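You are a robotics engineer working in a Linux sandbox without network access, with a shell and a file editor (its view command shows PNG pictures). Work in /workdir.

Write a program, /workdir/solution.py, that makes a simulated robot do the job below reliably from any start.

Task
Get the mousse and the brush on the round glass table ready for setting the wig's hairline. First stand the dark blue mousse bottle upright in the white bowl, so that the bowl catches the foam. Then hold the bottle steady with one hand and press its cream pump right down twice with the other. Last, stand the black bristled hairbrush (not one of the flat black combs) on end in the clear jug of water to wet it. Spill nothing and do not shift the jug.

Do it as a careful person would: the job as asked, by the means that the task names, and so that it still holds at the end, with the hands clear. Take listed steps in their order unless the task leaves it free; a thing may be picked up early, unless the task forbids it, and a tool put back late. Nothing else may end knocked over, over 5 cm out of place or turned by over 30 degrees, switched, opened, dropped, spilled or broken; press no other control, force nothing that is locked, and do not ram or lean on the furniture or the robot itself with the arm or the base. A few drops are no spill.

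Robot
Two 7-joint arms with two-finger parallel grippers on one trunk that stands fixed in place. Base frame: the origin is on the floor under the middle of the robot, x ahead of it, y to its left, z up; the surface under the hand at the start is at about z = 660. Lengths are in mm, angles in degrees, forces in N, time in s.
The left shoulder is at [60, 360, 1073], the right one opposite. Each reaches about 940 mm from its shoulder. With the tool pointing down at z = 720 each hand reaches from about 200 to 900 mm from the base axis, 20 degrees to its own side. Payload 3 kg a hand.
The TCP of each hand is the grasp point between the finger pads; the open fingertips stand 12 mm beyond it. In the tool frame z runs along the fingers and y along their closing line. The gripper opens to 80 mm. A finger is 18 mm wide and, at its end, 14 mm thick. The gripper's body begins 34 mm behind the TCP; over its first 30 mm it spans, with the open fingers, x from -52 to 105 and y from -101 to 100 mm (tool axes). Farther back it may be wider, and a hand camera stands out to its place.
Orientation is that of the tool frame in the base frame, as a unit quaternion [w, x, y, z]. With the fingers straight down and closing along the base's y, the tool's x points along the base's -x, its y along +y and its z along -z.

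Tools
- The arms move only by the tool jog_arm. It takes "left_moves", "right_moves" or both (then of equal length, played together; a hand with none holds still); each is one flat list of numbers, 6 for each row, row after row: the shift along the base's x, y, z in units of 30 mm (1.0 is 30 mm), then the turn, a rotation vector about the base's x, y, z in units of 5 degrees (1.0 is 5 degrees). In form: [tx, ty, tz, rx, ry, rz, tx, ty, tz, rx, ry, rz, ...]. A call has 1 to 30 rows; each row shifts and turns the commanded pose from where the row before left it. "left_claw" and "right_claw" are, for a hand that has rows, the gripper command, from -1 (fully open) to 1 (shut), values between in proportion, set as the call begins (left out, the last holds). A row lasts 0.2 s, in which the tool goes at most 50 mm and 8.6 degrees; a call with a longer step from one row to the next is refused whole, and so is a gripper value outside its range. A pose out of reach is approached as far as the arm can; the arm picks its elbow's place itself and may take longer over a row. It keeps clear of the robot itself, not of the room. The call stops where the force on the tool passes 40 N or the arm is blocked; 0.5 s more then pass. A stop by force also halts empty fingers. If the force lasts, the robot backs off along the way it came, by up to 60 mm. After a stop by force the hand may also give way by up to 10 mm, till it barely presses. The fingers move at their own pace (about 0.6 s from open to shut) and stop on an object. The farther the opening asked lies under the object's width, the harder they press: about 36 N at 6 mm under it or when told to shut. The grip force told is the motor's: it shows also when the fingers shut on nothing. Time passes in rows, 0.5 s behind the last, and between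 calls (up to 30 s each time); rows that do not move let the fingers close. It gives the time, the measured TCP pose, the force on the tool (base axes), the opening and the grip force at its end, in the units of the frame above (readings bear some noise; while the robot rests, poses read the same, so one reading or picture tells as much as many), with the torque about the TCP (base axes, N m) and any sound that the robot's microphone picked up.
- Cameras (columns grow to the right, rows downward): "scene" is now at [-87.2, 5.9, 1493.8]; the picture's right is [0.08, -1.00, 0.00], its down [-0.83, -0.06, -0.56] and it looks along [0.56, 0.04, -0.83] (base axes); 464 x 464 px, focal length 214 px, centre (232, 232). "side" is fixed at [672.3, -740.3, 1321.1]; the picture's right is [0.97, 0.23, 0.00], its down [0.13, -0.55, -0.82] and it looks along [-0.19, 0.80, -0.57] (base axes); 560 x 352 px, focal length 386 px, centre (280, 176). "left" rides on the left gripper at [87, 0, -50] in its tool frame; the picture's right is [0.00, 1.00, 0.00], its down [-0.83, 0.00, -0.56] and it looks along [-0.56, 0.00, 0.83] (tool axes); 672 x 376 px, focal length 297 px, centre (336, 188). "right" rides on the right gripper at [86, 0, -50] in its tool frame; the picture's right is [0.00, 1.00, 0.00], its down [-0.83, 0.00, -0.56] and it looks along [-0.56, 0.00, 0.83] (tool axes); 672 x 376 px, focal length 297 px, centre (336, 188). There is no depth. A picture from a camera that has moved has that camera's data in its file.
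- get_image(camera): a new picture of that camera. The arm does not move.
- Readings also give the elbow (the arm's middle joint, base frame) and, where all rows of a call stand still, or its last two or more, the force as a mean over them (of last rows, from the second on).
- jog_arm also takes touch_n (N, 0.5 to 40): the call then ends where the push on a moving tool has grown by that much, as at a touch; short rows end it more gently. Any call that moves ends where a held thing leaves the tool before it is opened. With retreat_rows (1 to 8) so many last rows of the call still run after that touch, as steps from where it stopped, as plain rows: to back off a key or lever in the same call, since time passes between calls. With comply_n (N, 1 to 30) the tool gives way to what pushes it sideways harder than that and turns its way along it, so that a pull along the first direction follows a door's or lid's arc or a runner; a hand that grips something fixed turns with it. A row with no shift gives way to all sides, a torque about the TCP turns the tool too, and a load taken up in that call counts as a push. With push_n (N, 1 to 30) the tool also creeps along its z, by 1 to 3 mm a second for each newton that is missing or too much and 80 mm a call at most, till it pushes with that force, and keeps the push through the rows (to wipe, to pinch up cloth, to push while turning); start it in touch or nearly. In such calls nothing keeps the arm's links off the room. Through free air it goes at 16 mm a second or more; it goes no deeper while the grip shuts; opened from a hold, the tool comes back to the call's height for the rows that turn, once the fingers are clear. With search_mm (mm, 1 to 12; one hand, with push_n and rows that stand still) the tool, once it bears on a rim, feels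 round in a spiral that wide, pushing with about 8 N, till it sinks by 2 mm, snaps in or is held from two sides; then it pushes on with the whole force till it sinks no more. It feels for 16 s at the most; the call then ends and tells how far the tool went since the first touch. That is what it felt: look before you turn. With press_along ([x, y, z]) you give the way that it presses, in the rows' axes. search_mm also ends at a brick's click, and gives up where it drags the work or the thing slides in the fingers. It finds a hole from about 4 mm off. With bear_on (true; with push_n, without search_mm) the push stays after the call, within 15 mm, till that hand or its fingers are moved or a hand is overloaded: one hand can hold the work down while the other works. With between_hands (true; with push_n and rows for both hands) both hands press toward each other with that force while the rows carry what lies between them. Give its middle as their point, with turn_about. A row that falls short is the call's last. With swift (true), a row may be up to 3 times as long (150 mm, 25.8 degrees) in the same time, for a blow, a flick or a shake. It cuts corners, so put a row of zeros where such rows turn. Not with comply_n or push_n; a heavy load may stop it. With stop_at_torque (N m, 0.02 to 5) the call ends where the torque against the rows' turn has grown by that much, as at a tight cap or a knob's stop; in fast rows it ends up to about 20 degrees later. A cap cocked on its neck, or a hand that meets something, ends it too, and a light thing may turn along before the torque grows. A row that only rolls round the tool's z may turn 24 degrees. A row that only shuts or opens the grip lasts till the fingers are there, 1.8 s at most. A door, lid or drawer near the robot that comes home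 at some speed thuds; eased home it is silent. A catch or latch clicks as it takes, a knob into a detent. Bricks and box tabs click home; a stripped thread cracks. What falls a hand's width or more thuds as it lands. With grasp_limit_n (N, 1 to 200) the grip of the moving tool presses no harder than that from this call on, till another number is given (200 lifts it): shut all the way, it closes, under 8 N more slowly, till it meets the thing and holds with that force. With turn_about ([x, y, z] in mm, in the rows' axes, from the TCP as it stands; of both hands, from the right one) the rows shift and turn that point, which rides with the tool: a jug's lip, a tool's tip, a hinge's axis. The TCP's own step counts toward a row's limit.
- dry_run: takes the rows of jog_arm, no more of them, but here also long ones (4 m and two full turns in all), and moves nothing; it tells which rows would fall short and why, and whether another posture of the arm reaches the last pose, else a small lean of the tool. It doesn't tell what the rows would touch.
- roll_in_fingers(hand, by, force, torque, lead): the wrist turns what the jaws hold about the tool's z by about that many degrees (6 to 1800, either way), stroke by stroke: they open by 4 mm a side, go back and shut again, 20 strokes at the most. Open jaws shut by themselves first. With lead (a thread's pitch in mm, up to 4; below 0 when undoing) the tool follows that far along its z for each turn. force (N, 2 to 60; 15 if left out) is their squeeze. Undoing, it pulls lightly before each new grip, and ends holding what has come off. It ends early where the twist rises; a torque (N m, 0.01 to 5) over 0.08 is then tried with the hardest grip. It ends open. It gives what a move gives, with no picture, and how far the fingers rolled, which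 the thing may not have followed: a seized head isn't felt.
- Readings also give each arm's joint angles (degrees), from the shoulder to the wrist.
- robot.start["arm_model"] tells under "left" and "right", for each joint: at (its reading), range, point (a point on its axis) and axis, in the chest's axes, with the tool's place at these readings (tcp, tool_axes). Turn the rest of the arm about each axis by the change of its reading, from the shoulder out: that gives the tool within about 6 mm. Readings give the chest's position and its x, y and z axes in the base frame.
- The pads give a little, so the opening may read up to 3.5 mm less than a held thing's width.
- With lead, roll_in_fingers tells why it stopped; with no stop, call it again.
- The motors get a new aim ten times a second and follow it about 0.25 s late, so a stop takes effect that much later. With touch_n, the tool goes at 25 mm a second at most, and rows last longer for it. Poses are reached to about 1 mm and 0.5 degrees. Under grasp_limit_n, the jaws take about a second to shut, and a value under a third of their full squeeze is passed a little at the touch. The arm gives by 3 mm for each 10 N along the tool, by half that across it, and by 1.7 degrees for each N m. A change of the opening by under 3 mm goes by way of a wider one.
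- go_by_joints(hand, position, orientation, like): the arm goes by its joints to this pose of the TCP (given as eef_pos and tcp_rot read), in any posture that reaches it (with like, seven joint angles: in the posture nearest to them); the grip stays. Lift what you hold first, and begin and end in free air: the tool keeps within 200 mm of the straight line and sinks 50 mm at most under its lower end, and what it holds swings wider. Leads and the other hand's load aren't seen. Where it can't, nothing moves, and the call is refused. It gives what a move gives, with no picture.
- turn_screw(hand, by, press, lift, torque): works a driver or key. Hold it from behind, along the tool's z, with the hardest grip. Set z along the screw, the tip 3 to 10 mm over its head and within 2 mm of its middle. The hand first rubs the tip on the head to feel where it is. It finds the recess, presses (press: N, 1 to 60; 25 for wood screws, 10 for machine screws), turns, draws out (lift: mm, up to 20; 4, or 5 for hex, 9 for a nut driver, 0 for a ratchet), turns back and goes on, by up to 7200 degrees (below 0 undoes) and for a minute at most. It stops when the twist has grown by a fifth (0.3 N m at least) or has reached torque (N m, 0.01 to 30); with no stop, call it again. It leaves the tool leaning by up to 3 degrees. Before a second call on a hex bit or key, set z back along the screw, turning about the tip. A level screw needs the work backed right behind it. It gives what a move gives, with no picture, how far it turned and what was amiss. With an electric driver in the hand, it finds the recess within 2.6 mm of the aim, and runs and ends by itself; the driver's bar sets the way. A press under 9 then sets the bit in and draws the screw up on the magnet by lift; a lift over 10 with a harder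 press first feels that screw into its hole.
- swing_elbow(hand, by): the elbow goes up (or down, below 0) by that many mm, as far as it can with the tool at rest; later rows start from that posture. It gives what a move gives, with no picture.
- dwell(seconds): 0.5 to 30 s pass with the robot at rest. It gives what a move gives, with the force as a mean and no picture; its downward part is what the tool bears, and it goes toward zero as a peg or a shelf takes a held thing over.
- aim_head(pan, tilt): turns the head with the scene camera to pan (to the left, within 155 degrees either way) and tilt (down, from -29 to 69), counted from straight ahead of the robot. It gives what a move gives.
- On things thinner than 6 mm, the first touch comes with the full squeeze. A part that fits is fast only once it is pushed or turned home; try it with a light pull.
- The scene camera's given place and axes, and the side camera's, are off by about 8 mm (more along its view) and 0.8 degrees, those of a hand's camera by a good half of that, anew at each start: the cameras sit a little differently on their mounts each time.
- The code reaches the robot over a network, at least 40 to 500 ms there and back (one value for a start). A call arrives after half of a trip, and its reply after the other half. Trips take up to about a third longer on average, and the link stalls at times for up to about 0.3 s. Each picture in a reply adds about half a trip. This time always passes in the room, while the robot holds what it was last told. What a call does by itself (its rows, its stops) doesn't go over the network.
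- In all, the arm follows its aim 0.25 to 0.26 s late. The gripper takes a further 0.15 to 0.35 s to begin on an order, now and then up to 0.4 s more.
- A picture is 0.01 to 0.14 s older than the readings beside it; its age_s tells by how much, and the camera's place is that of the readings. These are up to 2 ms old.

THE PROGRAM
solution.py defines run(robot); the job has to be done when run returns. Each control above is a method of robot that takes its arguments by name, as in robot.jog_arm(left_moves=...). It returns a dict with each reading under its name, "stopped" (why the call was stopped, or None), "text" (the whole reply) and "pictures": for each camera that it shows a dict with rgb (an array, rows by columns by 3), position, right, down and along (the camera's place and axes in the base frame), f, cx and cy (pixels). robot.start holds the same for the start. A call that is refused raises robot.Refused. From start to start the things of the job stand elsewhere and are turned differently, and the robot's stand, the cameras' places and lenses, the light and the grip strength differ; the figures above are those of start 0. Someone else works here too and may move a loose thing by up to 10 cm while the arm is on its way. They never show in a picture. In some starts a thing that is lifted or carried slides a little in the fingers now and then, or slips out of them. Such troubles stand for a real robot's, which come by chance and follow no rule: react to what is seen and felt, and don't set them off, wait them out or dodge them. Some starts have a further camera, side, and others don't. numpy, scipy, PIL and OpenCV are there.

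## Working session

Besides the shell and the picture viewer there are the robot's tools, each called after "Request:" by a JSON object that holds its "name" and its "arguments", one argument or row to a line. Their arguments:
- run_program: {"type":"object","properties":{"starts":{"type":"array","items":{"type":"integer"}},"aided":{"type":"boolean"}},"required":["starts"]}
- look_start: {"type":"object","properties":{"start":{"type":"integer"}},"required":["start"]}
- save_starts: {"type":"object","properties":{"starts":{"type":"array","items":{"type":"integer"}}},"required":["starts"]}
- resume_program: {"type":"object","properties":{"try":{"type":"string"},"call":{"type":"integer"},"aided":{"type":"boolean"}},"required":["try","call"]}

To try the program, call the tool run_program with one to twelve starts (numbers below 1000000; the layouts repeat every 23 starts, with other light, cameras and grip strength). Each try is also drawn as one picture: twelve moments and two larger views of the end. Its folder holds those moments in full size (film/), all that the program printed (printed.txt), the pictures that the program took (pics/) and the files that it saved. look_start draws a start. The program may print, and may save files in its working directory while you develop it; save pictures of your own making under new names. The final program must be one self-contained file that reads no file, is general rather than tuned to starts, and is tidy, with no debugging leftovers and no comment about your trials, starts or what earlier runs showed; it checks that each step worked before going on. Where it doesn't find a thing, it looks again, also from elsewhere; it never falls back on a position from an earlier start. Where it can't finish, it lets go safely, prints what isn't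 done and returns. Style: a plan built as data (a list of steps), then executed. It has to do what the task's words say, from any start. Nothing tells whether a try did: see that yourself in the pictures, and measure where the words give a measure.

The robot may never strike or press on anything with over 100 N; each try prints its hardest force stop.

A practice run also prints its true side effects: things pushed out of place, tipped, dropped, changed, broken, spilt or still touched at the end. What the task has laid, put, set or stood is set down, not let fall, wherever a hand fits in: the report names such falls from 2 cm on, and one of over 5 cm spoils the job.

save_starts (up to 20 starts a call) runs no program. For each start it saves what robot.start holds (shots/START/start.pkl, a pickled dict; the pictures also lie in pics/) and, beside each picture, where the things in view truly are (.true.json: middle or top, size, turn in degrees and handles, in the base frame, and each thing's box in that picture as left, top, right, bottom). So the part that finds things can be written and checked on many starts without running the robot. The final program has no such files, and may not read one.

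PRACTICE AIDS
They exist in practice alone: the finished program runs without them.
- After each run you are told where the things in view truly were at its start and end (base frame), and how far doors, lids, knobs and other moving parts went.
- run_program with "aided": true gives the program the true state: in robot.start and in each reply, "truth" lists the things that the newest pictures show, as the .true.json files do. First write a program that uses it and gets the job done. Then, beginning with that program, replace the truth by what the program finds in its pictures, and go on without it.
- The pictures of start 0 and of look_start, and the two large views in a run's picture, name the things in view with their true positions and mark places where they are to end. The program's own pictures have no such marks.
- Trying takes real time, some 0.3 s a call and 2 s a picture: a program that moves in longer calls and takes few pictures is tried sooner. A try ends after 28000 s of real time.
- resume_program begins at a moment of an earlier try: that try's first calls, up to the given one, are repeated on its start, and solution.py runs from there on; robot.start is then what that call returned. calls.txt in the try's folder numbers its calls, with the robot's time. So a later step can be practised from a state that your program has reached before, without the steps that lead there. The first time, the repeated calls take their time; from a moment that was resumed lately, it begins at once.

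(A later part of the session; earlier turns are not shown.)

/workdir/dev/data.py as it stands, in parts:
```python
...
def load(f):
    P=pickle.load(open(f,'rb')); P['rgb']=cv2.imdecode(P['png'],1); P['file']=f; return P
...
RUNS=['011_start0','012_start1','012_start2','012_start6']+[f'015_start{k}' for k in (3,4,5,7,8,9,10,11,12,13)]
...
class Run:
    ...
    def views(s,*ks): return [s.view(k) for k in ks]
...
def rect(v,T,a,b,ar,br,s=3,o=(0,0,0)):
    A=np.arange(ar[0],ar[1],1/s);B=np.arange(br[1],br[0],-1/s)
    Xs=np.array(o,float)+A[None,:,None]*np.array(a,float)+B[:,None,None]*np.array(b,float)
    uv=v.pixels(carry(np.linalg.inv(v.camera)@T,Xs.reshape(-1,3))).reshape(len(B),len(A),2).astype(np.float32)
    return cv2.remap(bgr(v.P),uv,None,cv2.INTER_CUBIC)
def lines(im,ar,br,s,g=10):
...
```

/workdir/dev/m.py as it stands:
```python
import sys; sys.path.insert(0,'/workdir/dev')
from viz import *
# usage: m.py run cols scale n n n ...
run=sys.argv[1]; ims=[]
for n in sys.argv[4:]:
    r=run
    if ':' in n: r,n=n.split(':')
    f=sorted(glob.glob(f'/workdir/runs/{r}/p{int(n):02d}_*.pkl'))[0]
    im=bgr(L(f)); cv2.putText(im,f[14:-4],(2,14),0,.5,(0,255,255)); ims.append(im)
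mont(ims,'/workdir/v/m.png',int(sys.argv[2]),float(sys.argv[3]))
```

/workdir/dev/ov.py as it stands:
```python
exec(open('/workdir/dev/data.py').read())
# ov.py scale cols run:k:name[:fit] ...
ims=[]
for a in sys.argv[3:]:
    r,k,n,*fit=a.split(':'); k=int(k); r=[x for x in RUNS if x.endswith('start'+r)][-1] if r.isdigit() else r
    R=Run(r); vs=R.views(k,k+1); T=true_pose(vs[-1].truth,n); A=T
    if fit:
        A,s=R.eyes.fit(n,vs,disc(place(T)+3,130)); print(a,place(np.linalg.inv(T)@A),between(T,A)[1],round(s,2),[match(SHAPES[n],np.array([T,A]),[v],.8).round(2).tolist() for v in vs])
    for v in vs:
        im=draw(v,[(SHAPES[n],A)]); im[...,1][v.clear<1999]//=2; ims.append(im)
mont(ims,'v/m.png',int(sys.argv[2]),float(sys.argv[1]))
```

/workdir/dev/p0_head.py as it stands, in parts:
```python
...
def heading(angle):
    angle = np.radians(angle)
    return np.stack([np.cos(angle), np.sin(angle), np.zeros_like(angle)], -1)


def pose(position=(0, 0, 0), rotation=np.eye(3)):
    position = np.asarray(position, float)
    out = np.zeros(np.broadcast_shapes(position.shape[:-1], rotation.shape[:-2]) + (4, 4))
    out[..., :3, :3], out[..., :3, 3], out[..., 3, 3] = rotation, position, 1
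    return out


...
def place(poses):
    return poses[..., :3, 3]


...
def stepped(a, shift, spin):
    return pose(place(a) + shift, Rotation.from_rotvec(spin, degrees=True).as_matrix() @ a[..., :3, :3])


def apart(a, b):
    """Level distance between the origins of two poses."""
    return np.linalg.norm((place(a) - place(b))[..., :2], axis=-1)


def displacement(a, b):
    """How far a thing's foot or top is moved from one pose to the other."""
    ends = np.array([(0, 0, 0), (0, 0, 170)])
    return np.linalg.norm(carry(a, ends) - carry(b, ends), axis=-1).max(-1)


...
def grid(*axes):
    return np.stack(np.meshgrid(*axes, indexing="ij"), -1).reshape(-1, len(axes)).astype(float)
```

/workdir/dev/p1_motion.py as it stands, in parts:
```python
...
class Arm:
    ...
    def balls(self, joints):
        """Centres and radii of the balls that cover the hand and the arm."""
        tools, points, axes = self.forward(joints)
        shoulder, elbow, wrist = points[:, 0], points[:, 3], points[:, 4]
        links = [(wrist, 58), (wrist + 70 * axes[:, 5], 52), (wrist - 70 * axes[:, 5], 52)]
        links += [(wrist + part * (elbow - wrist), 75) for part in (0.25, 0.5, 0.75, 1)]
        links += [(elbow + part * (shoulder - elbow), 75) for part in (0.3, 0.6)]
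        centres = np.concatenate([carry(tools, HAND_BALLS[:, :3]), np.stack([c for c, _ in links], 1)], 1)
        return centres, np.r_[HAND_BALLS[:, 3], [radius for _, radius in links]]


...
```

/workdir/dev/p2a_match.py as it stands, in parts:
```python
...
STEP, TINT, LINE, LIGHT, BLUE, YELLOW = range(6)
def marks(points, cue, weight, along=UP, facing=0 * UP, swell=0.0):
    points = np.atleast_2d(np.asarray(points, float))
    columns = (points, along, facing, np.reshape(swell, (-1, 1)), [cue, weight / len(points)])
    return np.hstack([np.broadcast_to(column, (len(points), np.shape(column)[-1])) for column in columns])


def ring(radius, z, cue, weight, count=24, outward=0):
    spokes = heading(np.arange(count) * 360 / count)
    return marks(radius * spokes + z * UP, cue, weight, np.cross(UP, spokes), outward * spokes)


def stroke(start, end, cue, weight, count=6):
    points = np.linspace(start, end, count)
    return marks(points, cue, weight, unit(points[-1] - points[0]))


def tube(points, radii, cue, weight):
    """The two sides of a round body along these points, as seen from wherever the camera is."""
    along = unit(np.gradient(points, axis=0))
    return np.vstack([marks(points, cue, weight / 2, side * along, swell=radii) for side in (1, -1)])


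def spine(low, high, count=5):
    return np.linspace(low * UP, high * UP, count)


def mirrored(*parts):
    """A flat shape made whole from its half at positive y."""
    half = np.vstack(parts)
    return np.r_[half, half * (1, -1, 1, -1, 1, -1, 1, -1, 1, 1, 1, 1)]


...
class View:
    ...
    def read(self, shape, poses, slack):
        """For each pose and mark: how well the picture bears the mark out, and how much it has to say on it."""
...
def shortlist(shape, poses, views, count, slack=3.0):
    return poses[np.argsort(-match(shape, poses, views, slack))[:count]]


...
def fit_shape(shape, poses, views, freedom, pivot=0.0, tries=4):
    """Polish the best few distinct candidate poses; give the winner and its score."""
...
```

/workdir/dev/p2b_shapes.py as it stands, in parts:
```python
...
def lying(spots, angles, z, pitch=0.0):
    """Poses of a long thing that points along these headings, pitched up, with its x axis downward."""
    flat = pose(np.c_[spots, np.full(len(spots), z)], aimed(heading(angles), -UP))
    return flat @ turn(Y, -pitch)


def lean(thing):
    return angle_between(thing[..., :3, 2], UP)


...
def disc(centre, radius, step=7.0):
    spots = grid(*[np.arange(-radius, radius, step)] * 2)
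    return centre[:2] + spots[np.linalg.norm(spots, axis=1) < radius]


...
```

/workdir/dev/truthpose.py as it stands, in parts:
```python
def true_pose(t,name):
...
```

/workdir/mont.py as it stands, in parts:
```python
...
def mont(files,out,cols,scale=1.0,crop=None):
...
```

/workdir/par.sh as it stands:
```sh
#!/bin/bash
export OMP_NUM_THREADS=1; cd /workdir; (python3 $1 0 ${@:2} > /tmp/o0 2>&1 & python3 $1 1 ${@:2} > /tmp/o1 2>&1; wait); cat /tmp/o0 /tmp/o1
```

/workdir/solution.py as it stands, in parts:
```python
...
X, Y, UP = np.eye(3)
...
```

View /workdir/v/m.png

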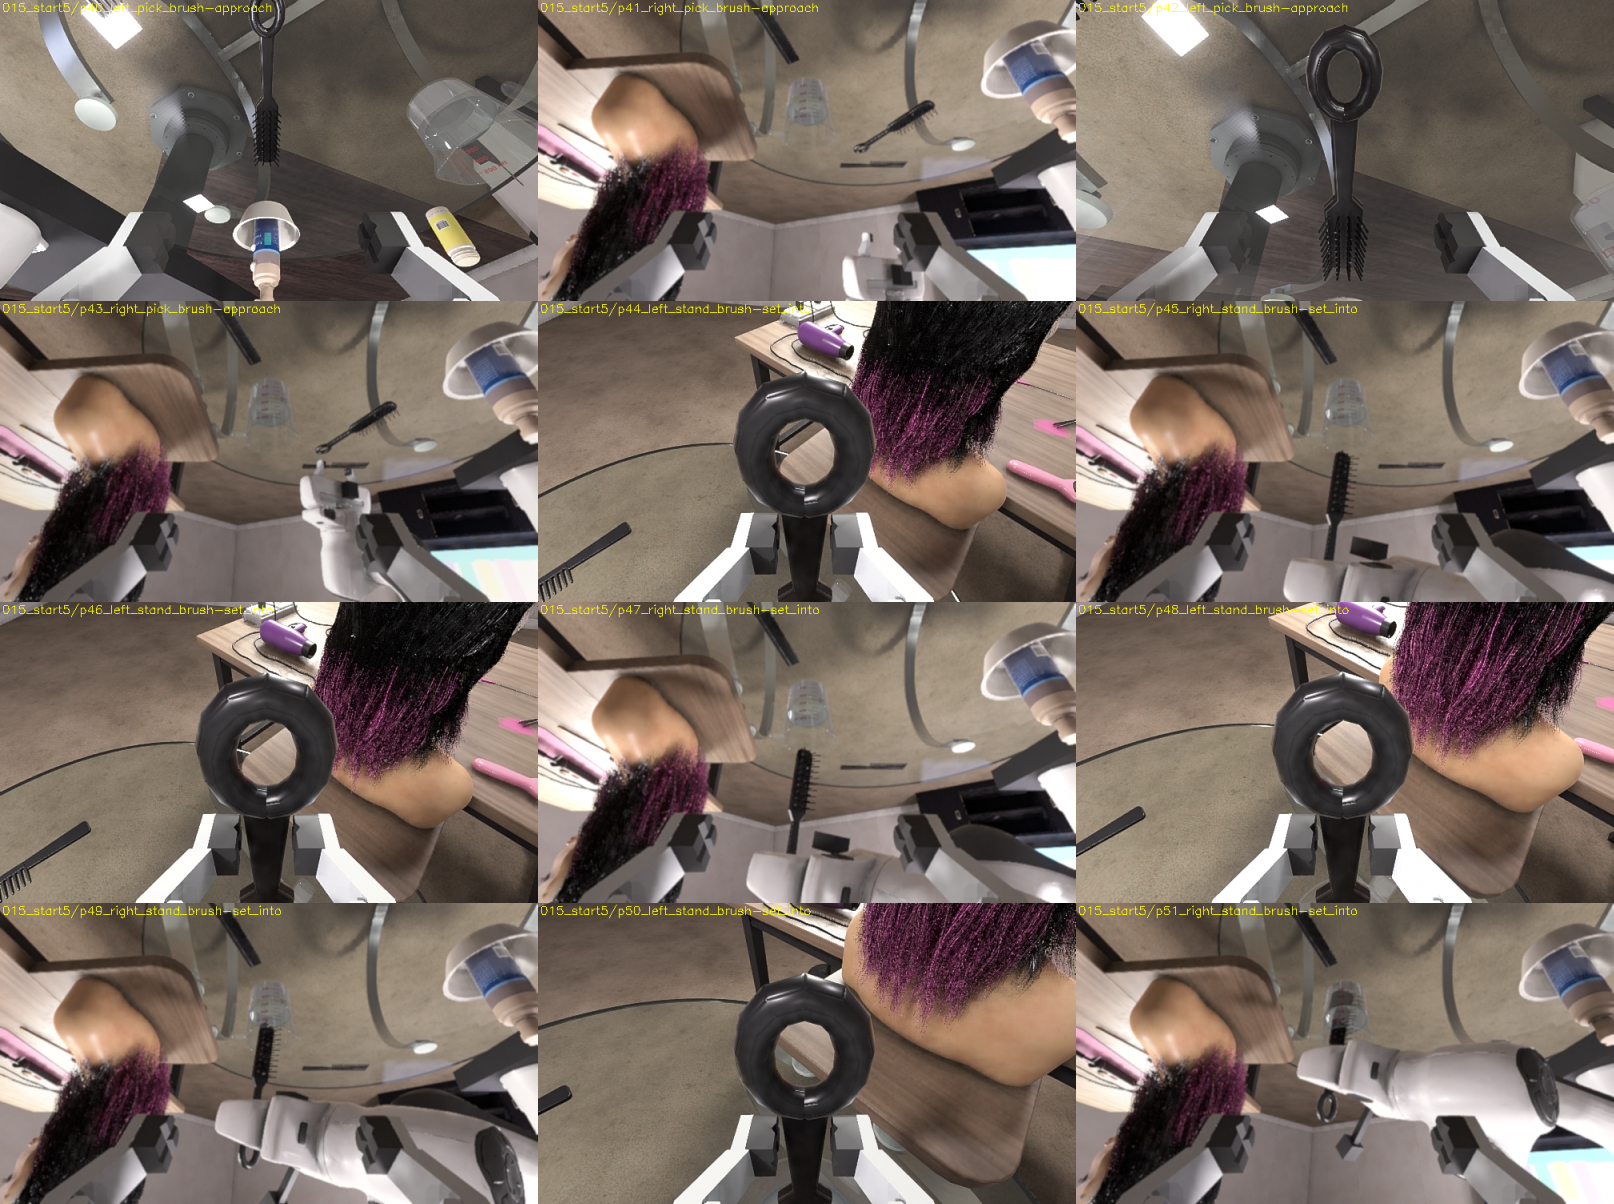

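```bash
cd /workdir && cat > dev/learn.py <<'E'
exec(open('/workdir/dev/data.py').read())
def feats(groups,poses,views,slack):
    shape=np.vstack(groups); M=np.zeros((len(shape),len(groups)),np.float32); i=0
    for j,g in enumerate(groups): M[i:i+len(g),j]=g[:,11]/np.abs(g[:,11]).sum(); i+=len(g)
    out=[]
    for chunk in np.array_split(poses,len(poses)//600+1):
        rd=[v.read(shape,chunk,slack) for v in views]
        out.append((sum(a*b for a,b in rd)/(sum(b for _,b in rd)+0.2))@M)
    return np.concatenate(out).astype(np.float32)
def sets(R):
    k=0
    while k<len(R.F):
        t=R.tags[k]
        if 'survey' in t: n=6
        elif t=='stand_bottle' and R.F[k].split('_')[-3]==R.F[k+1].split('_')[-3]: k+=2; continue
        else: n=2
        if k+n<=len(R.F): yield k,t,list(range(k,k+n))
        k+=n
def train(D,names,T=25,l2=0.5,l1=0.0,w0=None,mask=None):
    """D: list of (Fpos, Fneg, margin)"""
    from scipy.optimize import minimize
    from scipy.special import logsumexp
    mask=np.ones(len(names)) if mask is None else mask
    def f(w):
        w=w*mask; L=0; g=np.zeros_like(w)
        for P,N,m in D:
            sp=P@w; sn=N@w+m; a=logsumexp(sp); b=logsumexp(np.r_[sp,sn]); L+=b-a
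            g+=np.exp(sp-b)@P+np.exp(sn-b)@N-np.exp(sp-a)@P
        s=np.sqrt(w*w+1e-3)
        return L/len(D)+l2*1e-3*w@w+l1*s.sum(),(g/len(D)+l2*2e-3*w+l1*w/s)*mask
    w=minimize(f,np.ones(len(names))*.5 if w0 is None else w0,jac=True,method='L-BFGS-B',options=dict(maxiter=120)).x*mask
    return w
E
cat > /tmp/lj.py <<'E'
exec(open('/workdir/dev/learn.py').read())
G={}
for c,cn in ((STEP,'S'),(TINT,'T'),(LINE,'L')):
    for o,on in ((1,'near'),(-1,'far')):
        for r,z in ((47,113),(41,53),(40,1)): G[f'ring{z}{on}{cn}']=ring(r,z,c,1,24,o)
    G['low'+cn]=tube(spine(5,48,4),np.linspace(40.3,43,4),c,1); G['up'+cn]=tube(spine(60,100,4),np.linspace(43.7,46.2,4),c,1)
out=[]
for r in RUNS[int(sys.argv[1])::2]:
    R=Run(r)
    for k,t,ks in sets(R):
        if not ('survey' in t or 'brush' in t): continue
        vs=R.views(*ks); T=true_pose(vs[-1].truth,'jug')
        if sum(v.read(G['lowS'],T[None],3.0)[1].mean() for v in vs)<.2: continue
        if 'survey' in t: sp=disc(place(true_pose(vs[-1].truth,'table')),450,10); sp=sp[sp[:,0]<place(true_pose(vs[-1].truth,'table'))[0]+300]
        else: sp=disc(place(T),135,5)
        N=pose(np.c_[sp,np.full(len(sp),660)]); N=N[apart(N,T)>11]
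        sp=disc(place(T),6,1.5); P=pose(np.c_[sp,np.full(len(sp),660)])
        g=list(G.values())
        out.append((f'{r[9:]}:{k}',t,[(feats(g,P,vs,s),feats(g,N,vs,s)) for s in (3.0,0.8)]))
pickle.dump((list(G),out),open(f'/tmp/lj{sys.argv[1]}.pkl','wb')); print(len(out))
E
time ./par.sh /tmp/lj.py
```

```text
89
112
real	4m22.105s
user	7m45.096s
sys	0m3.169s
```

```bash
cd /workdir && cat > dev/tr.py <<'E'
exec(open('/workdir/dev/learn.py').read())
def getd(p):
    names,a=pickle.load(open(f'/tmp/{p}0.pkl','rb')); a+=pickle.load(open(f'/tmp/{p}1.pkl','rb'))[1]; return names,a
def hard(a,w,m=2.0):
    return [(P,N[np.argsort(-(N@w))[:300]],m) for _,_,F in a for P,N in F]
def report(names,a,w,show=8):
    w=w/np.abs(w).sum()
    print({n:round(float(x*20),2) for n,x in zip(names,w) if abs(x)>.004})
    for i in (0,1):
        for sv in (True,False):
            r=[(n,(F[i][0]@w).max(),(F[i][1]@w).max()) for n,t,F in a if ('survey' in t)==sv]
            if not r: continue
            p=np.array([x[1:] for x in r]); r.sort(key=lambda x:x[1]-x[2])
            print(' slack',i,'survey',sv,len(r),'pos',np.percentile(p[:,0]*100,[0,5,50]),'neg',np.percentile(p[:,1]*100,[50,95,100]),'bad',(p[:,0]<p[:,1]).sum(),' '.join(f'{n}({x*100:.0f},{y*100:.0f})' for n,x,y in r[:show]))
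def full(names,a,l1=0.02,l2=.3,mask=None):
    w=np.ones(len(names))*.5
    for it in range(3): w=train(hard(a,w),names,l1=l1,l2=l2,w0=w,mask=mask)
    return w
E
cat > /tmp/t.py <<'E'
exec(open('/workdir/dev/tr.py').read())
names,a=getd('lj')
for l1 in (0.002,0.015): report(names,a,full(names,a,l1))
E
time python3 /tmp/t.py
```

```text
{'ring113nearS': 0.72, 'ring1nearS': 1.3, 'ring53farS': 1.19, 'lowS': 1.38, 'upS': -0.38, 'ring53nearT': 2.01, 'ring1nearT': 4.86, 'ring113farT': 0.13, 'ring1farT': 0.32, 'lowT': 1.29, 'upT': 2.58, 'ring113nearL': 1.14, 'ring1nearL': 0.74, 'ring113farL': 0.56, 'lowL': 1.28}
 slack 0 survey True 63 pos [43.2 47.2 52.3] neg [25.3 36.3 38.5] bad 0 5:54(51,36) 5:34(53,38) 5:0(53,38) 5:24(54,38) 6:0(43,28) 6:44(49,32) 6:34(50,33) 6:54(50,32)
 slack 0 survey False 138 pos [-1.2 19.2 31.7] neg [24.7 31.8 37.4] bad 7 4:52(-1,5) 4:62(25,28) 1:32(13,14) 4:32(12,12) 3:52(13,13) 1:42(16,16) 4:50(31,31) 1:30(26,26)
 slack 1 survey True 63 pos [38.2 40.6 45.1] neg [18.1 26.5 28.3] bad 0 5:54(43,27) 5:24(45,28) 5:0(45,28) 5:34(45,28) 6:0(38,20) 6:44(43,24) 6:54(43,24) 6:34(44,24)
 slack 1 survey False 138 pos [-0.9 16.1 29. ] neg [18.6 27.8 29.3] bad 6 4:52(-1,5) 1:32(12,13) 4:32(11,12) 1:30(24,24) 1:42(14,14) 1:40(26,26) 10:32(19,19) 3:52(12,12)
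{'ring1nearS': 0.11, 'lowS': 1.94, 'ring53nearT': 0.09, 'ring1nearT': 9.33, 'lowT': 1.66, 'upT': 4.3, 'lowL': 2.31}
 slack 0 survey True 63 pos [54.8 60.3 64.3] neg [32.8 46.7 47. ] bad 0 5:0(64,47) 5:24(64,47) 5:54(64,47) 5:34(64,47) 6:0(55,36) 6:44(62,43) 6:34(63,43) 6:54(63,42)
 slack 0 survey False 138 pos [-1.3 26.6 44.6] neg [35.1 45.5 50.7] bad 9 4:52(-1,8) 4:62(35,41) 12:52(27,32) 1:32(18,21) 4:32(19,20) 3:52(17,17) 11:32(12,13) 1:42(22,22)
 slack 1 survey True 63 pos [47.4 52.1 56.6] neg [23.6 33.9 35.1] bad 0 5:54(54,35) 5:24(54,35) 5:0(55,35) 5:34(54,34) 6:0(49,27) 6:44(55,33) 6:34(56,33) 6:54(56,32)
 slack 1 survey False 138 pos [-0.9 21.5 40. ] neg [27.3 38.6 40.7] bad 10 4:52(-1,8) 1:32(17,19) 4:62(26,29) 1:30(33,34) 4:32(18,19) 3:52(16,16) 11:32(12,13) 4:30(40,41)
real	0m15.597s
user	0m27.517s
sys	0m0.189s
```

```bash
cd /workdir && cat > /tmp/t.py <<'E'
exec(open('/workdir/dev/learn.py').read())
ims=[]
for r in ['015_start5','012_start1','015_start11','015_start7']:
    R=Run(r); n=0
    for k,t,ks in sets(R):
        if t!='pick_brush-approach': continue
        vs=R.views(*ks); T=true_pose(vs[-1].truth,'brush'); v=min(vs,key=lambda v:np.linalg.norm(place(v.camera)-place(T)))
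        n+=1
        if n>3: break
        ims.append(lines(rect(v,T,UP,Y,(-20,270),(-35,35),2.6),(-20,270),(-35,35),2.6))
mont(ims,'v/m.png',2,1)
E
python3 /tmp/t.py
```

```text
(no output)
```

View /workdir/v/m.png

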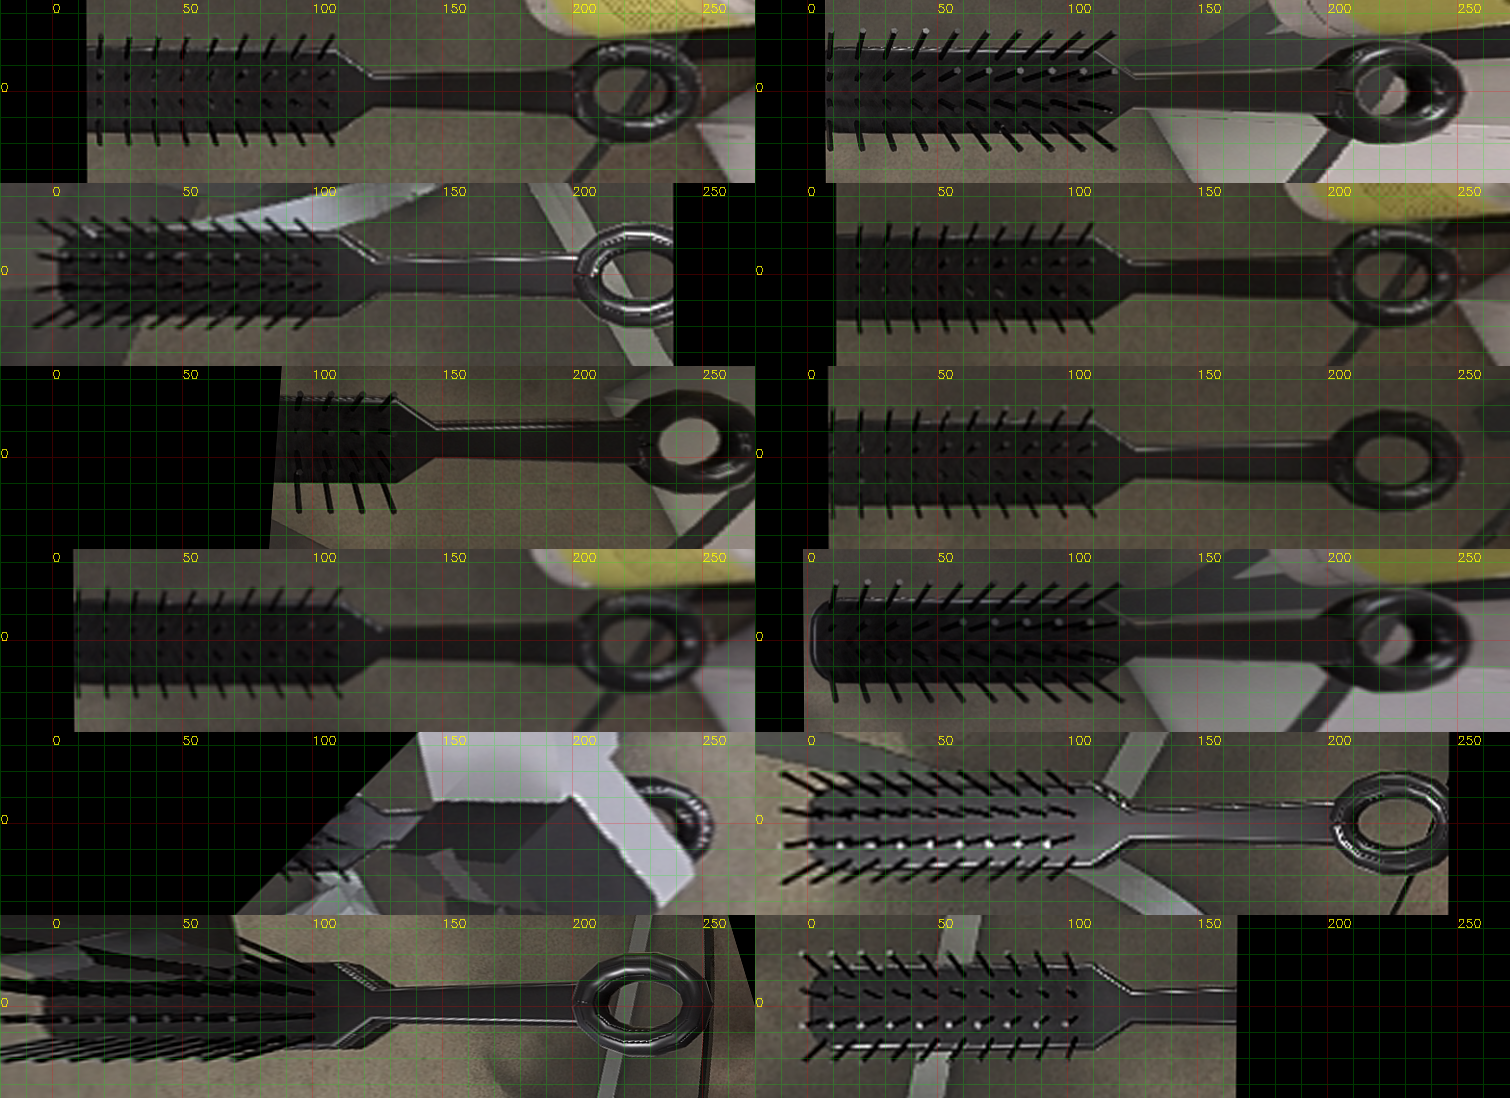

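```bash
cd /workdir && cat > /tmp/lb.py <<'E'
exec(open('/workdir/dev/learn.py').read())
HANGER = heading(np.arange(0, 360, 24))[:, [2, 0, 1]] * (0, 14.5, 21) + 224 * UP
G={}
for c,cn in ((STEP,'S'),(TINT,'T'),(LINE,'L')):
    G['handle'+cn]=tube(spine(128,196,6),np.linspace(6.5,8,6),c,1)
    G['hanger'+cn]=tube(HANGER,5.3,c,1)
    G['side'+cn]=mirrored(stroke((0,16.5,8),(0,16.5,104),c,1))
    G['shoulder'+cn]=mirrored(stroke((0,14.5,111),(0,8.5,121),c,1,3))
    G['end'+cn]=mirrored(stroke((0,3,1),(0,9,1),c,1,2))
    G['headtube'+cn]=tube(spine(10,100,6)-6*X,17,c,1)
G['lhead']=marks(grid((0,),(-10,0,10),(10,40,70,100)),LIGHT,1)
G['lhandle']=marks(spine(120,195,5),LIGHT,1)
G['lhanger']=marks(HANGER[::2],LIGHT,1)
G['lhole']=marks(spine(218,230,3),LIGHT,1)
G['lflank']=marks(grid((0,),(-18,18),(135,160,185)),LIGHT,1)
G['lout']=marks(np.r_[grid((0,),(-36,36),(15,55,95)),[(0,0,-15)]],LIGHT,1)
out=[]; rng=np.random.default_rng(0); g=list(G.values())
for r in RUNS[int(sys.argv[1])::2]:
    R=Run(r)
    for k,t,ks in sets(R):
        if not ('survey' in t or 'pick_brush' in t): continue
        vs=R.views(*ks); T=true_pose(vs[-1].truth,'brush')
        if lean(T)<85 or displacement(T,true_pose(vs[0].truth,'brush') if 'survey' not in t else T)>2: continue
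        if 'survey' in t: sp=disc(place(true_pose(vs[-1].truth,'table')),470,8); sp=sp[sp[:,0]<place(true_pose(vs[-1].truth,'table'))[0]+330]
        else: sp=disc(place(T@pose(50*UP)),135,6)
        z=665.5
        pa=shortlist(PATCHES['brush'],pose(np.c_[sp,np.full(len(sp),z)]),vs,160)[:,:2,3]; an=np.arange(0,360,5)
        pr=np.linalg.norm(pa-place(T@pose(50*UP))[:2],axis=1); pr=np.argmax(np.r_[pr<8,True])
        N=lying(np.repeat(pa,len(an),0),np.tile(an,len(pa)),z)@pose(-50*UP)
        N=shortlist(SHAPES['brush'][::3],N[displacement(N,T)>30],vs,700)
        def around(s,n):
            st=rng.normal(size=(n,6))*s; return T@stepped(pose(110*UP),st[:,:3],st[:,3:])@pose(-110*UP)
        M=around((0,8,18,3,0,0),700); N=np.r_[N,M[displacement(M,T)>10]]
        P=around((0,2,2,.7,0,0),150); P=P[displacement(P,T)<5]
        out.append((f'{r[9:]}:{k}',t,[(feats(g,P,vs,s),feats(g,N,vs,s)) for s in (3.0,0.8)]))
        if pr>40: print(r,k,t,'patch rank',pr)
pickle.dump((list(G),out),open(f'/tmp/lb{sys.argv[1]}.pkl','wb')); print(len(out))
E
time ./par.sh /tmp/lb.py; sed -i "s/'lj'/'lb'/" /tmp/t.py; cat > /tmp/t.py <<'E'
exec(open('/workdir/dev/tr.py').read())
names,a=getd('lb')
for l1 in (0.002,0.01): report(names,a,full(names,a,l1))
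E
python3 /tmp/t.py
```

```text
011_start0 30 pick_brush-approach patch rank 57
011_start0 32 pick_brush-approach patch rank 50
012_start2 30 pick_brush-approach patch rank 43
015_start3 24 leave_bottle-survey patch rank 41
015_start3 52 pick_brush-approach patch rank 160
015_start3 54 start_over-survey patch rank 160
015_start3 60 pick_brush-approach patch rank 115
015_start3 62 pick_brush-approach patch rank 160
015_start3 64 stand_brush-survey patch rank 160
015_start3 70 pick_brush-approach patch rank 50
015_start3 72 pick_brush-approach patch rank 160
015_start5 0 <module>-survey patch rank 46
015_start5 42 pick_brush-approach patch rank 49
015_start10 0 <module>-survey patch rank 72
015_start10 34 start_over-survey patch rank 82
015_start10 40 pick_brush-approach patch rank 160
015_start10 42 pick_brush-approach patch rank 68
015_start12 40 pick_brush-approach patch rank 52
015_start12 42 pick_brush-approach patch rank 53
55
012_start1 52 pick_brush-approach patch rank 51
012_start6 62 pick_brush-approach patch rank 160
015_start4 0 <module>-survey patch rank 43
015_start4 40 pick_brush-approach patch rank 160
015_start4 42 pick_brush-approach patch rank 160
015_start4 52 pick_brush-approach patch rank 46
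015_start7 30 pick_brush-approach patch rank 53
015_start7 32 pick_brush-approach patch rank 45
015_start7 50 pick_brush-approach patch rank 160
015_start9 42 pick_brush-approach patch rank 75
015_start13 0 <module>-survey patch rank 49
015_start13 24 leave_bottle-survey patch rank 53
015_start13 30 pick_brush-approach patch rank 41
015_start13 44 start_over-survey patch rank 58
015_start13 60 pick_brush-approach patch rank 160
68
{'handleS': -0.6, 'hangerS': -0.7, 'shoulderS': 0.21, 'headtubeS': -0.48, 'handleT': 0.44, 'hangerT': 2.67, 'sideT': -2.36, 'shoulderT': -1.92, 'headtubeT': 1.55, 'handleL': 0.6, 'hangerL': 2.44, 'sideL': 0.96, 'shoulderL': 1.08, 'endL': 1.84, 'lhandle': -0.32, 'lhanger': -1.36, 'lhole': -0.42}
 slack 0 survey True 52 pos [29.4 54.5 66.2] neg [49.7 57.8 62.4] bad 2 3:64(29,38) 3:54(30,37) 4:44(68,62) 4:0(60,49) 3:24(70,59) 13:24(58,47) 3:0(66,54) 13:0(58,45)
 slack 0 survey False 71 pos [18.3 36.6 57.9] neg [42.1 53.7 55.3] bad 2 3:72(18,27) 3:62(36,43) 3:60(32,31) 3:70(31,30) 10:52(41,37) 4:42(37,33) 6:42(40,34) 6:52(39,34)
 slack 1 survey True 52 pos [24.4 46.5 58.5] neg [39.5 47.  51.1] bad 2 3:64(24,29) 3:54(25,28) 4:44(59,51) 3:24(61,50) 4:0(52,39) 5:0(47,34) 12:24(52,38) 3:0(58,44)
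 slack 1 survey False 71 pos [16.5 29.  48.8] neg [29.3 41.3 44.3] bad 2 3:62(23,32) 3:72(17,18) 3:60(24,24) 3:70(24,20) 10:40(35,28) 4:42(34,25) 6:60(36,26) 7:40(44,33)
{'handleS': -0.47, 'hangerS': -0.35, 'headtubeS': -0.08, 'hangerT': 3.37, 'sideT': -3.56, 'shoulderT': -2.53, 'endT': -0.59, 'headtubeT': 0.94, 'handleL': 0.97, 'hangerL': 2.39, 'shoulderL': 2.19, 'endL': 1.72, 'lhanger': -0.57}
 slack 0 survey True 52 pos [26.2 60.5 72.3] neg [54.3 62.3 66.9] bad 2 3:64(26,38) 3:54(26,38) 4:44(74,67) 4:0(66,55) 3:24(74,63) 3:0(70,59) 4:24(67,54) 11:34(78,66)
 slack 0 survey False 71 pos [10.3 37.9 61.9] neg [45.5 57.2 58.9] bad 2 3:72(10,27) 3:62(31,43) 3:70(31,30) 3:60(31,29) 4:42(45,40) 10:52(47,41) 6:42(46,40) 6:52(46,39)
 slack 1 survey True 52 pos [20.2 51.5 63.3] neg [43.1 51.  54.4] bad 2 3:54(20,28) 3:64(21,28) 4:44(64,54) 3:24(65,53) 4:0(57,44) 4:24(58,44) 3:0(62,47) 5:34(65,51)
 slack 1 survey False 71 pos [11.7 31.1 53.6] neg [31.5 41.9 44.4] bad 2 3:62(19,32) 3:72(12,20) 3:60(23,21) 3:70(22,19) 4:42(39,29) 10:40(42,31) 7:50(46,33) 13:60(47,33)
real	1m16.030s
user	2m14.993s
sys	0m1.975s
```

```bash
cd /workdir && python3 dev/ov.py 0.75 3 3:54:brush 3:60:brush 3:62:brush && python3 - <<'E'
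import glob,cv2,numpy as np
for s in range(40):
    print([np.median(cv2.imread(glob.glob(f'/workdir/shots/{s}/pics/*_{c}.png')[0])[:250].reshape(-1,3),0)[::-1].astype(int).tolist() for c in('left',)],end=' ')
E
```

```text
[[103, 94, 81]] [[89, 80, 66]] [[93, 87, 80]] [[87, 77, 66]] [[117, 98, 80]] [[109, 97, 85]] [[112, 97, 84]] [[91, 84, 72]] [[100, 86, 70]] [[94, 88, 79]] [[91, 82, 73]] [[96, 87, 80]] [[96, 84, 71]] [[83, 69, 54]] [[86, 77, 67]] [[106, 93, 77]] [[94, 84, 69]] [[90, 76, 64]] [[91, 80, 68]] [[111, 103, 89]] [[79, 70, 59]] [[108, 101, 88]] [[106, 91, 78]] [[111, 97, 81]] [[109, 96, 81]] [[98, 96, 86]] [[104, 96, 88]] [[100, 90, 76]] [[110, 96, 83]] [[108, 98, 86]] [[107, 97, 84]] [[86, 77, 66]] [[95, 88, 80]] [[107, 95, 84]] [[101, 95, 78]] [[123, 107, 91]] [[99, 91, 82]] [[95, 86, 73]] [[119, 106, 90]] [[92, 80, 68]] 
```

View /workdir/v/m.png

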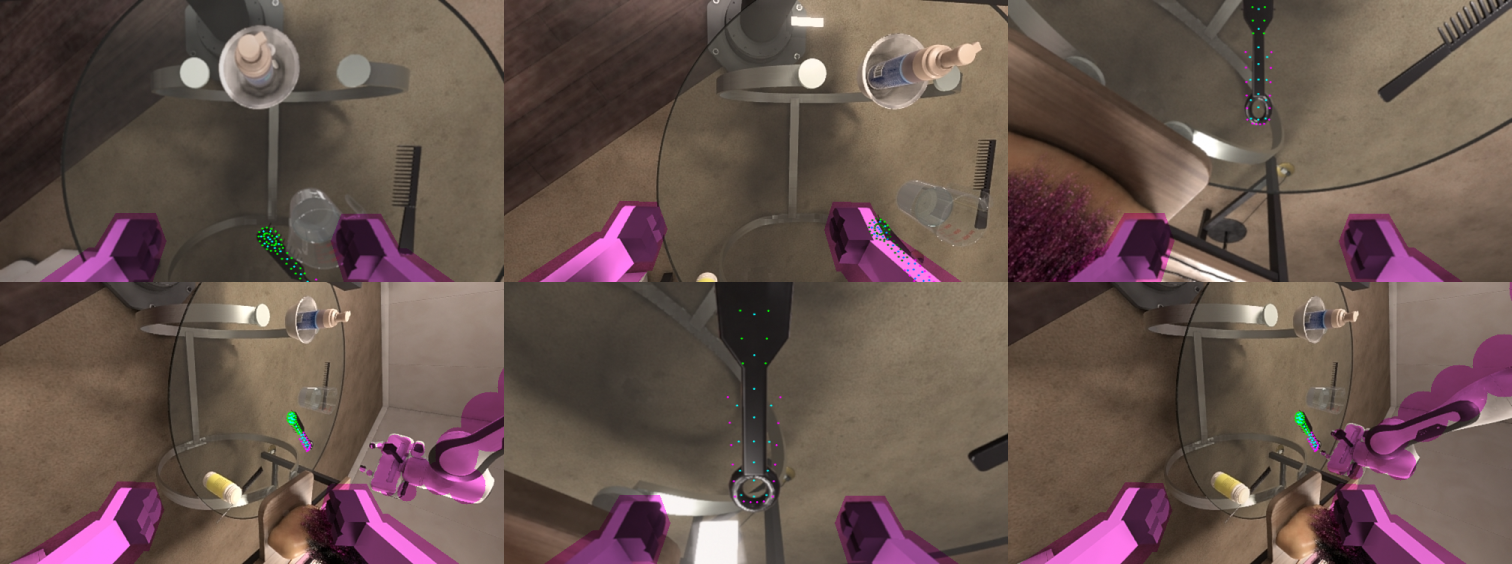

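```bash
cd /workdir && cat > /tmp/lo.py <<'E'
exec(open('/workdir/dev/learn.py').read())
G={};W={}
for c,cn in ((STEP,'S'),(TINT,'T'),(LINE,'L')):
    G['body'+cn]=tube(spine(8,88,6),24.5,c,1); G['upper'+cn]=tube(spine(97,114,3),24.5,c,1)
    G['collar'+cn]=tube(spine(120,134,3),23.5,c,1); G['pump'+cn]=tube(spine(153,170,3),11.5,c,1)
    G['top'+cn]=ring(12,173,c,1,outward=-1)
    for z in (118,93,5): G[f'r{z}{cn}']=ring(24.5,z,c,1,outward=1)
    G['rc'+cn]=ring(23,136,c,1,outward=-1)
    W['rim'+cn]=ring(65,56,c,1); W['inner'+cn]=ring(60,55,c,1); W['far'+cn]=ring(65,56,c,1,outward=-1)
    W['foot'+cn]=ring(42,1,c,1,outward=1)
    W['wall'+cn]=tube(spine(15,45,3),np.array([50,56,60]),c,1)
G['blue']=np.vstack([ring(24,z,BLUE,1,8,outward=1) for z in (18,48,80)]); G['blue2']=ring(24,105,BLUE,1,8,outward=1)
G['lcollar']=ring(23,128,LIGHT,1,8,outward=1); G['ltop']=ring(6,173,LIGHT,1,3)
W['lrim']=ring(62,55,LIGHT,1,12); W['lin']=ring(50,25,LIGHT,1,12); W['lout']=ring(75,56,LIGHT,1,12)
out=[];out2=[]; rng=np.random.default_rng(0); g=list(G.values()); w=list(W.values())
for r in RUNS[int(sys.argv[1])::2]:
    R=Run(r)
    for k,t,ks in sets(R):
        if k>30 and 'bottle' not in t: continue
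        if not ('survey' in t or 'bottle' in t): continue
        vs=R.views(*ks); T=true_pose(vs[-1].truth,'bottle')
        def around(s,n):
            st=rng.normal(size=(n,6))*s; return T@stepped(pose(100*UP),st[:,:3],st[:,3:])@pose(-100*UP)
        def region():
            if 'survey' in t: sp=disc(place(true_pose(vs[-1].truth,'table')),470,11); sp=sp[sp[:,0]<place(true_pose(vs[-1].truth,'table'))[0]+300]
            else: sp=disc(place(T),135,6)
            N=pose(np.c_[sp,np.full(len(sp),660)]); return N[displacement(N,T)>11]
        held=not('survey' in t or 'approach' in t)
        M=around((8,2,8,1,5,0) if held else (8,8,0,0,0,0),400); N=np.r_[region(),M[displacement(M,T)>9]]
        P=around((2,1.5,2,.5,.7,0) if held else (2.5,2.5,1,0,0,0),150); P=P[displacement(P,T)<5.5]
        out.append((f'{r[9:]}:{k}',t,[(feats(g,P,vs,s),feats(g,N,vs,s)) for s in (3.0,0.8)]))
        T=true_pose(vs[-1].truth,'bowl'); N=region(); P=around((2.5,2.5,0,0,0,0),80); P=P[displacement(P,T)<5.5]
        out2.append((f'{r[9:]}:{k}',t,[(feats(w,P,vs,s),feats(w,N,vs,s)) for s in (3.0,0.8)]))
pickle.dump((list(G),out),open(f'/tmp/lo{sys.argv[1]}.pkl','wb'));pickle.dump((list(W),out2),open(f'/tmp/lw{sys.argv[1]}.pkl','wb')); print(len(out))
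E
time ./par.sh /tmp/lo.py; cat > /tmp/t.py <<'E'
exec(open('/workdir/dev/tr.py').read())
for p in ('lo','lw'):
  names,a=getd(p)
  for l1,l2 in ((0.002,.3),(0.006,1)): report(names,a,full(names,a,l1,l2),5)
E
python3 /tmp/t.py
```

```text
69
70
{'collarS': 1.81, 'topS': 2.09, 'rcS': 0.54, 'bodyT': 0.2, 'collarT': -1.3, 'r118T': -1.22, 'r5T': 1.54, 'bodyL': 2.7, 'upperL': 0.42, 'collarL': -0.12, 'pumpL': 2.07, 'topL': 1.83, 'r5L': 1.1, 'rcL': 1.47, 'ltop': 1.41}
 slack 0 survey True 27 pos [51.2 51.7 55.7] neg [32.3 39.3 39.4] bad 0 4:0(52,39) 8:0(52,35) 11:24(59,39) 13:24(52,32) 4:24(54,34)
 slack 0 survey False 112 pos [22.2 35.3 50.7] neg [38.8 45.6 50.3] bad 0 6:18(23,23) 6:20(22,21) 6:22(25,23) 8:18(40,37) 2:22(45,41)
 slack 1 survey True 27 pos [45.2 45.7 48.9] neg [26.9 32.3 34.1] bad 0 4:0(46,32) 11:24(51,34) 10:24(46,27) 4:24(48,29) 8:0(48,29)
 slack 1 survey False 112 pos [18.5 28.1 39.6] neg [26.2 32.5 40. ] bad 0 3:12(42,40) 4:18(32,29) 8:22(31,28) 2:22(32,29) 6:20(19,15)
{'collarS': 1.83, 'topS': 2.02, 'r5S': -0.09, 'collarT': -1.27, 'r118T': -1.05, 'r5T': 1.5, 'bodyL': 2.84, 'upperL': 0.55, 'pumpL': 2.37, 'topL': 1.86, 'r5L': 1.38, 'rcL': 1.49, 'ltop': 1.5}
 slack 0 survey True 27 pos [52.7 52.9 56.6] neg [33.  40.  40.4] bad 0 4:0(53,39) 8:0(54,35) 11:24(59,40) 4:24(54,34) 13:24(54,33)
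 slack 0 survey False 112 pos [22.3 37.6 52.9] neg [40.1 47.8 52.6] bad 1 6:18(22,23) 6:20(22,22) 6:22(25,23) 8:18(42,39) 2:22(47,44)
 slack 1 survey True 27 pos [46.2 46.4 50.2] neg [27.4 33.  35. ] bad 0 4:0(46,33) 11:24(52,35) 4:24(48,29) 10:24(47,28) 2:24(48,27)
 slack 1 survey False 112 pos [18.2 29.2 41.3] neg [27.3 34.1 42.3] bad 0 3:12(43,42) 4:18(32,30) 6:20(18,16) 8:22(32,29) 2:22(33,30)
{'rimS': 2.69, 'innerS': -1.17, 'footS': -0.33, 'wallS': -0.32, 'rimT': 3.86, 'rimL': 4.04, 'innerL': 0.8, 'footL': 3.36, 'wallL': 1.58, 'lrim': 1.74}
 slack 0 survey True 27 pos [53.2 53.6 61.8] neg [27.  35.2 36.8] bad 0 1:24(54,28) 0:24(55,27) 1:0(62,34) 5:0(68,37) 5:24(67,36)
 slack 0 survey False 112 pos [13.4 19.6 32. ] neg [19.4 30.3 37.6] bad 3 6:18(18,23) 6:20(19,23) 9:22(27,28) 6:22(18,17) 7:8(14,9)
 slack 1 survey True 27 pos [49.  49.3 56.2] neg [19.3 25.3 25.9] bad 0 1:24(50,20) 0:24(50,20) 11:0(53,19) 1:0(58,24) 5:0(61,26)
 slack 1 survey False 112 pos [12.5 20.3 31.7] neg [12.8 18.1 21.8] bad 0 7:8(13,9) 8:8(13,8) 6:20(18,12) 6:18(17,11) 6:22(16,9)
{'rimS': 2.84, 'innerS': -0.75, 'wallS': -0.56, 'rimT': 3.62, 'rimL': 4.2, 'innerL': 1.43, 'footL': 3.03, 'wallL': 1.78, 'lrim': 1.65}
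 slack 0 survey True 27 pos [54.7 55.2 63.9] neg [27.9 36.8 38.6] bad 0 1:24(55,29) 0:24(56,28) 1:0(64,36) 5:24(68,37) 5:0(69,39)
 slack 0 survey False 112 pos [13.7 18.9 34.2] neg [21.2 33.3 40.3] bad 4 6:18(19,25) 6:20(19,25) 6:22(18,20) 9:22(30,31) 7:8(14,10)
 slack 1 survey True 27 pos [50.  50.2 56.8] neg [20.  26.3 27. ] bad 0 1:24(50,20) 0:24(50,20) 1:0(59,25) 11:0(54,20) 5:0(61,27)
 slack 1 survey False 112 pos [12.5 19.5 32.7] neg [13.5 19.2 23.8] bad 0 7:8(13,10) 6:20(18,14) 8:8(12,8) 6:18(18,12) 6:22(17,10)
real	3m24.221s
user	6m33.268s
sys	0m1.752s
```

```bash
cd /workdir && cat > /tmp/t.py <<'E'
exec(open('/workdir/dev/learn.py').read())
rs=np.arange(32,52,2); zs=(0,3,6); A=[];B=[]
for r in RUNS[::2]:
    R=Run(r)
    for ks in (range(6),(12,13),(14,15)):
        vs=R.views(*ks); T=true_pose(vs[-1].truth,'bowl'); T=fit_shape(SHAPES['bowl'],T[None],vs,(2,2,0,0,0,0))[0]
        A.append(feats([ring(r,z,LINE,1,outward=1) for z in zs for r in rs],T[None],vs,.8)[0])
        B.append(feats([tube(spine(z-1,z+1,2),r,LINE,1) for z in (15,30,45) for r in range(44,68,2)],T[None],vs,.8)[0])
print(rs,'\n',np.mean(A,0).reshape(3,-1)*100,'\n',np.mean(B,0).reshape(3,-1)*100)
E
python3 /tmp/t.py; python3 dev/m.py 012_start6 3 0.75 8 9 12 13 18 19
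```

```text
[32 34 36 38 40 42 44 46 48 50] 
 [[ 8.7  8.1  9.2 13.2 21.9 28.8 26.4 15.5  8.1  5.3]
 [10.2  8.3  8.1  9.5 13.8 24.9 32.  26.  13.5  6.8]
 [12.4  9.7  8.3  9.2  9.9 14.6 29.2 32.6 23.4 12. ]] 
 [[26.4 33.2 31.7 30.4 25.6 17.  19.2 20.  13.7 21.1 32.8 26.9]
 [13.1 13.3 14.7 13.9 12.  14.7 16.6 25.8 33.5 20.1 23.8 47.5]
 [ 6.   3.6  1.6  1.6  5.4  9.   9.4 21.1 29.3 21.3 34.5 55.2]]
```

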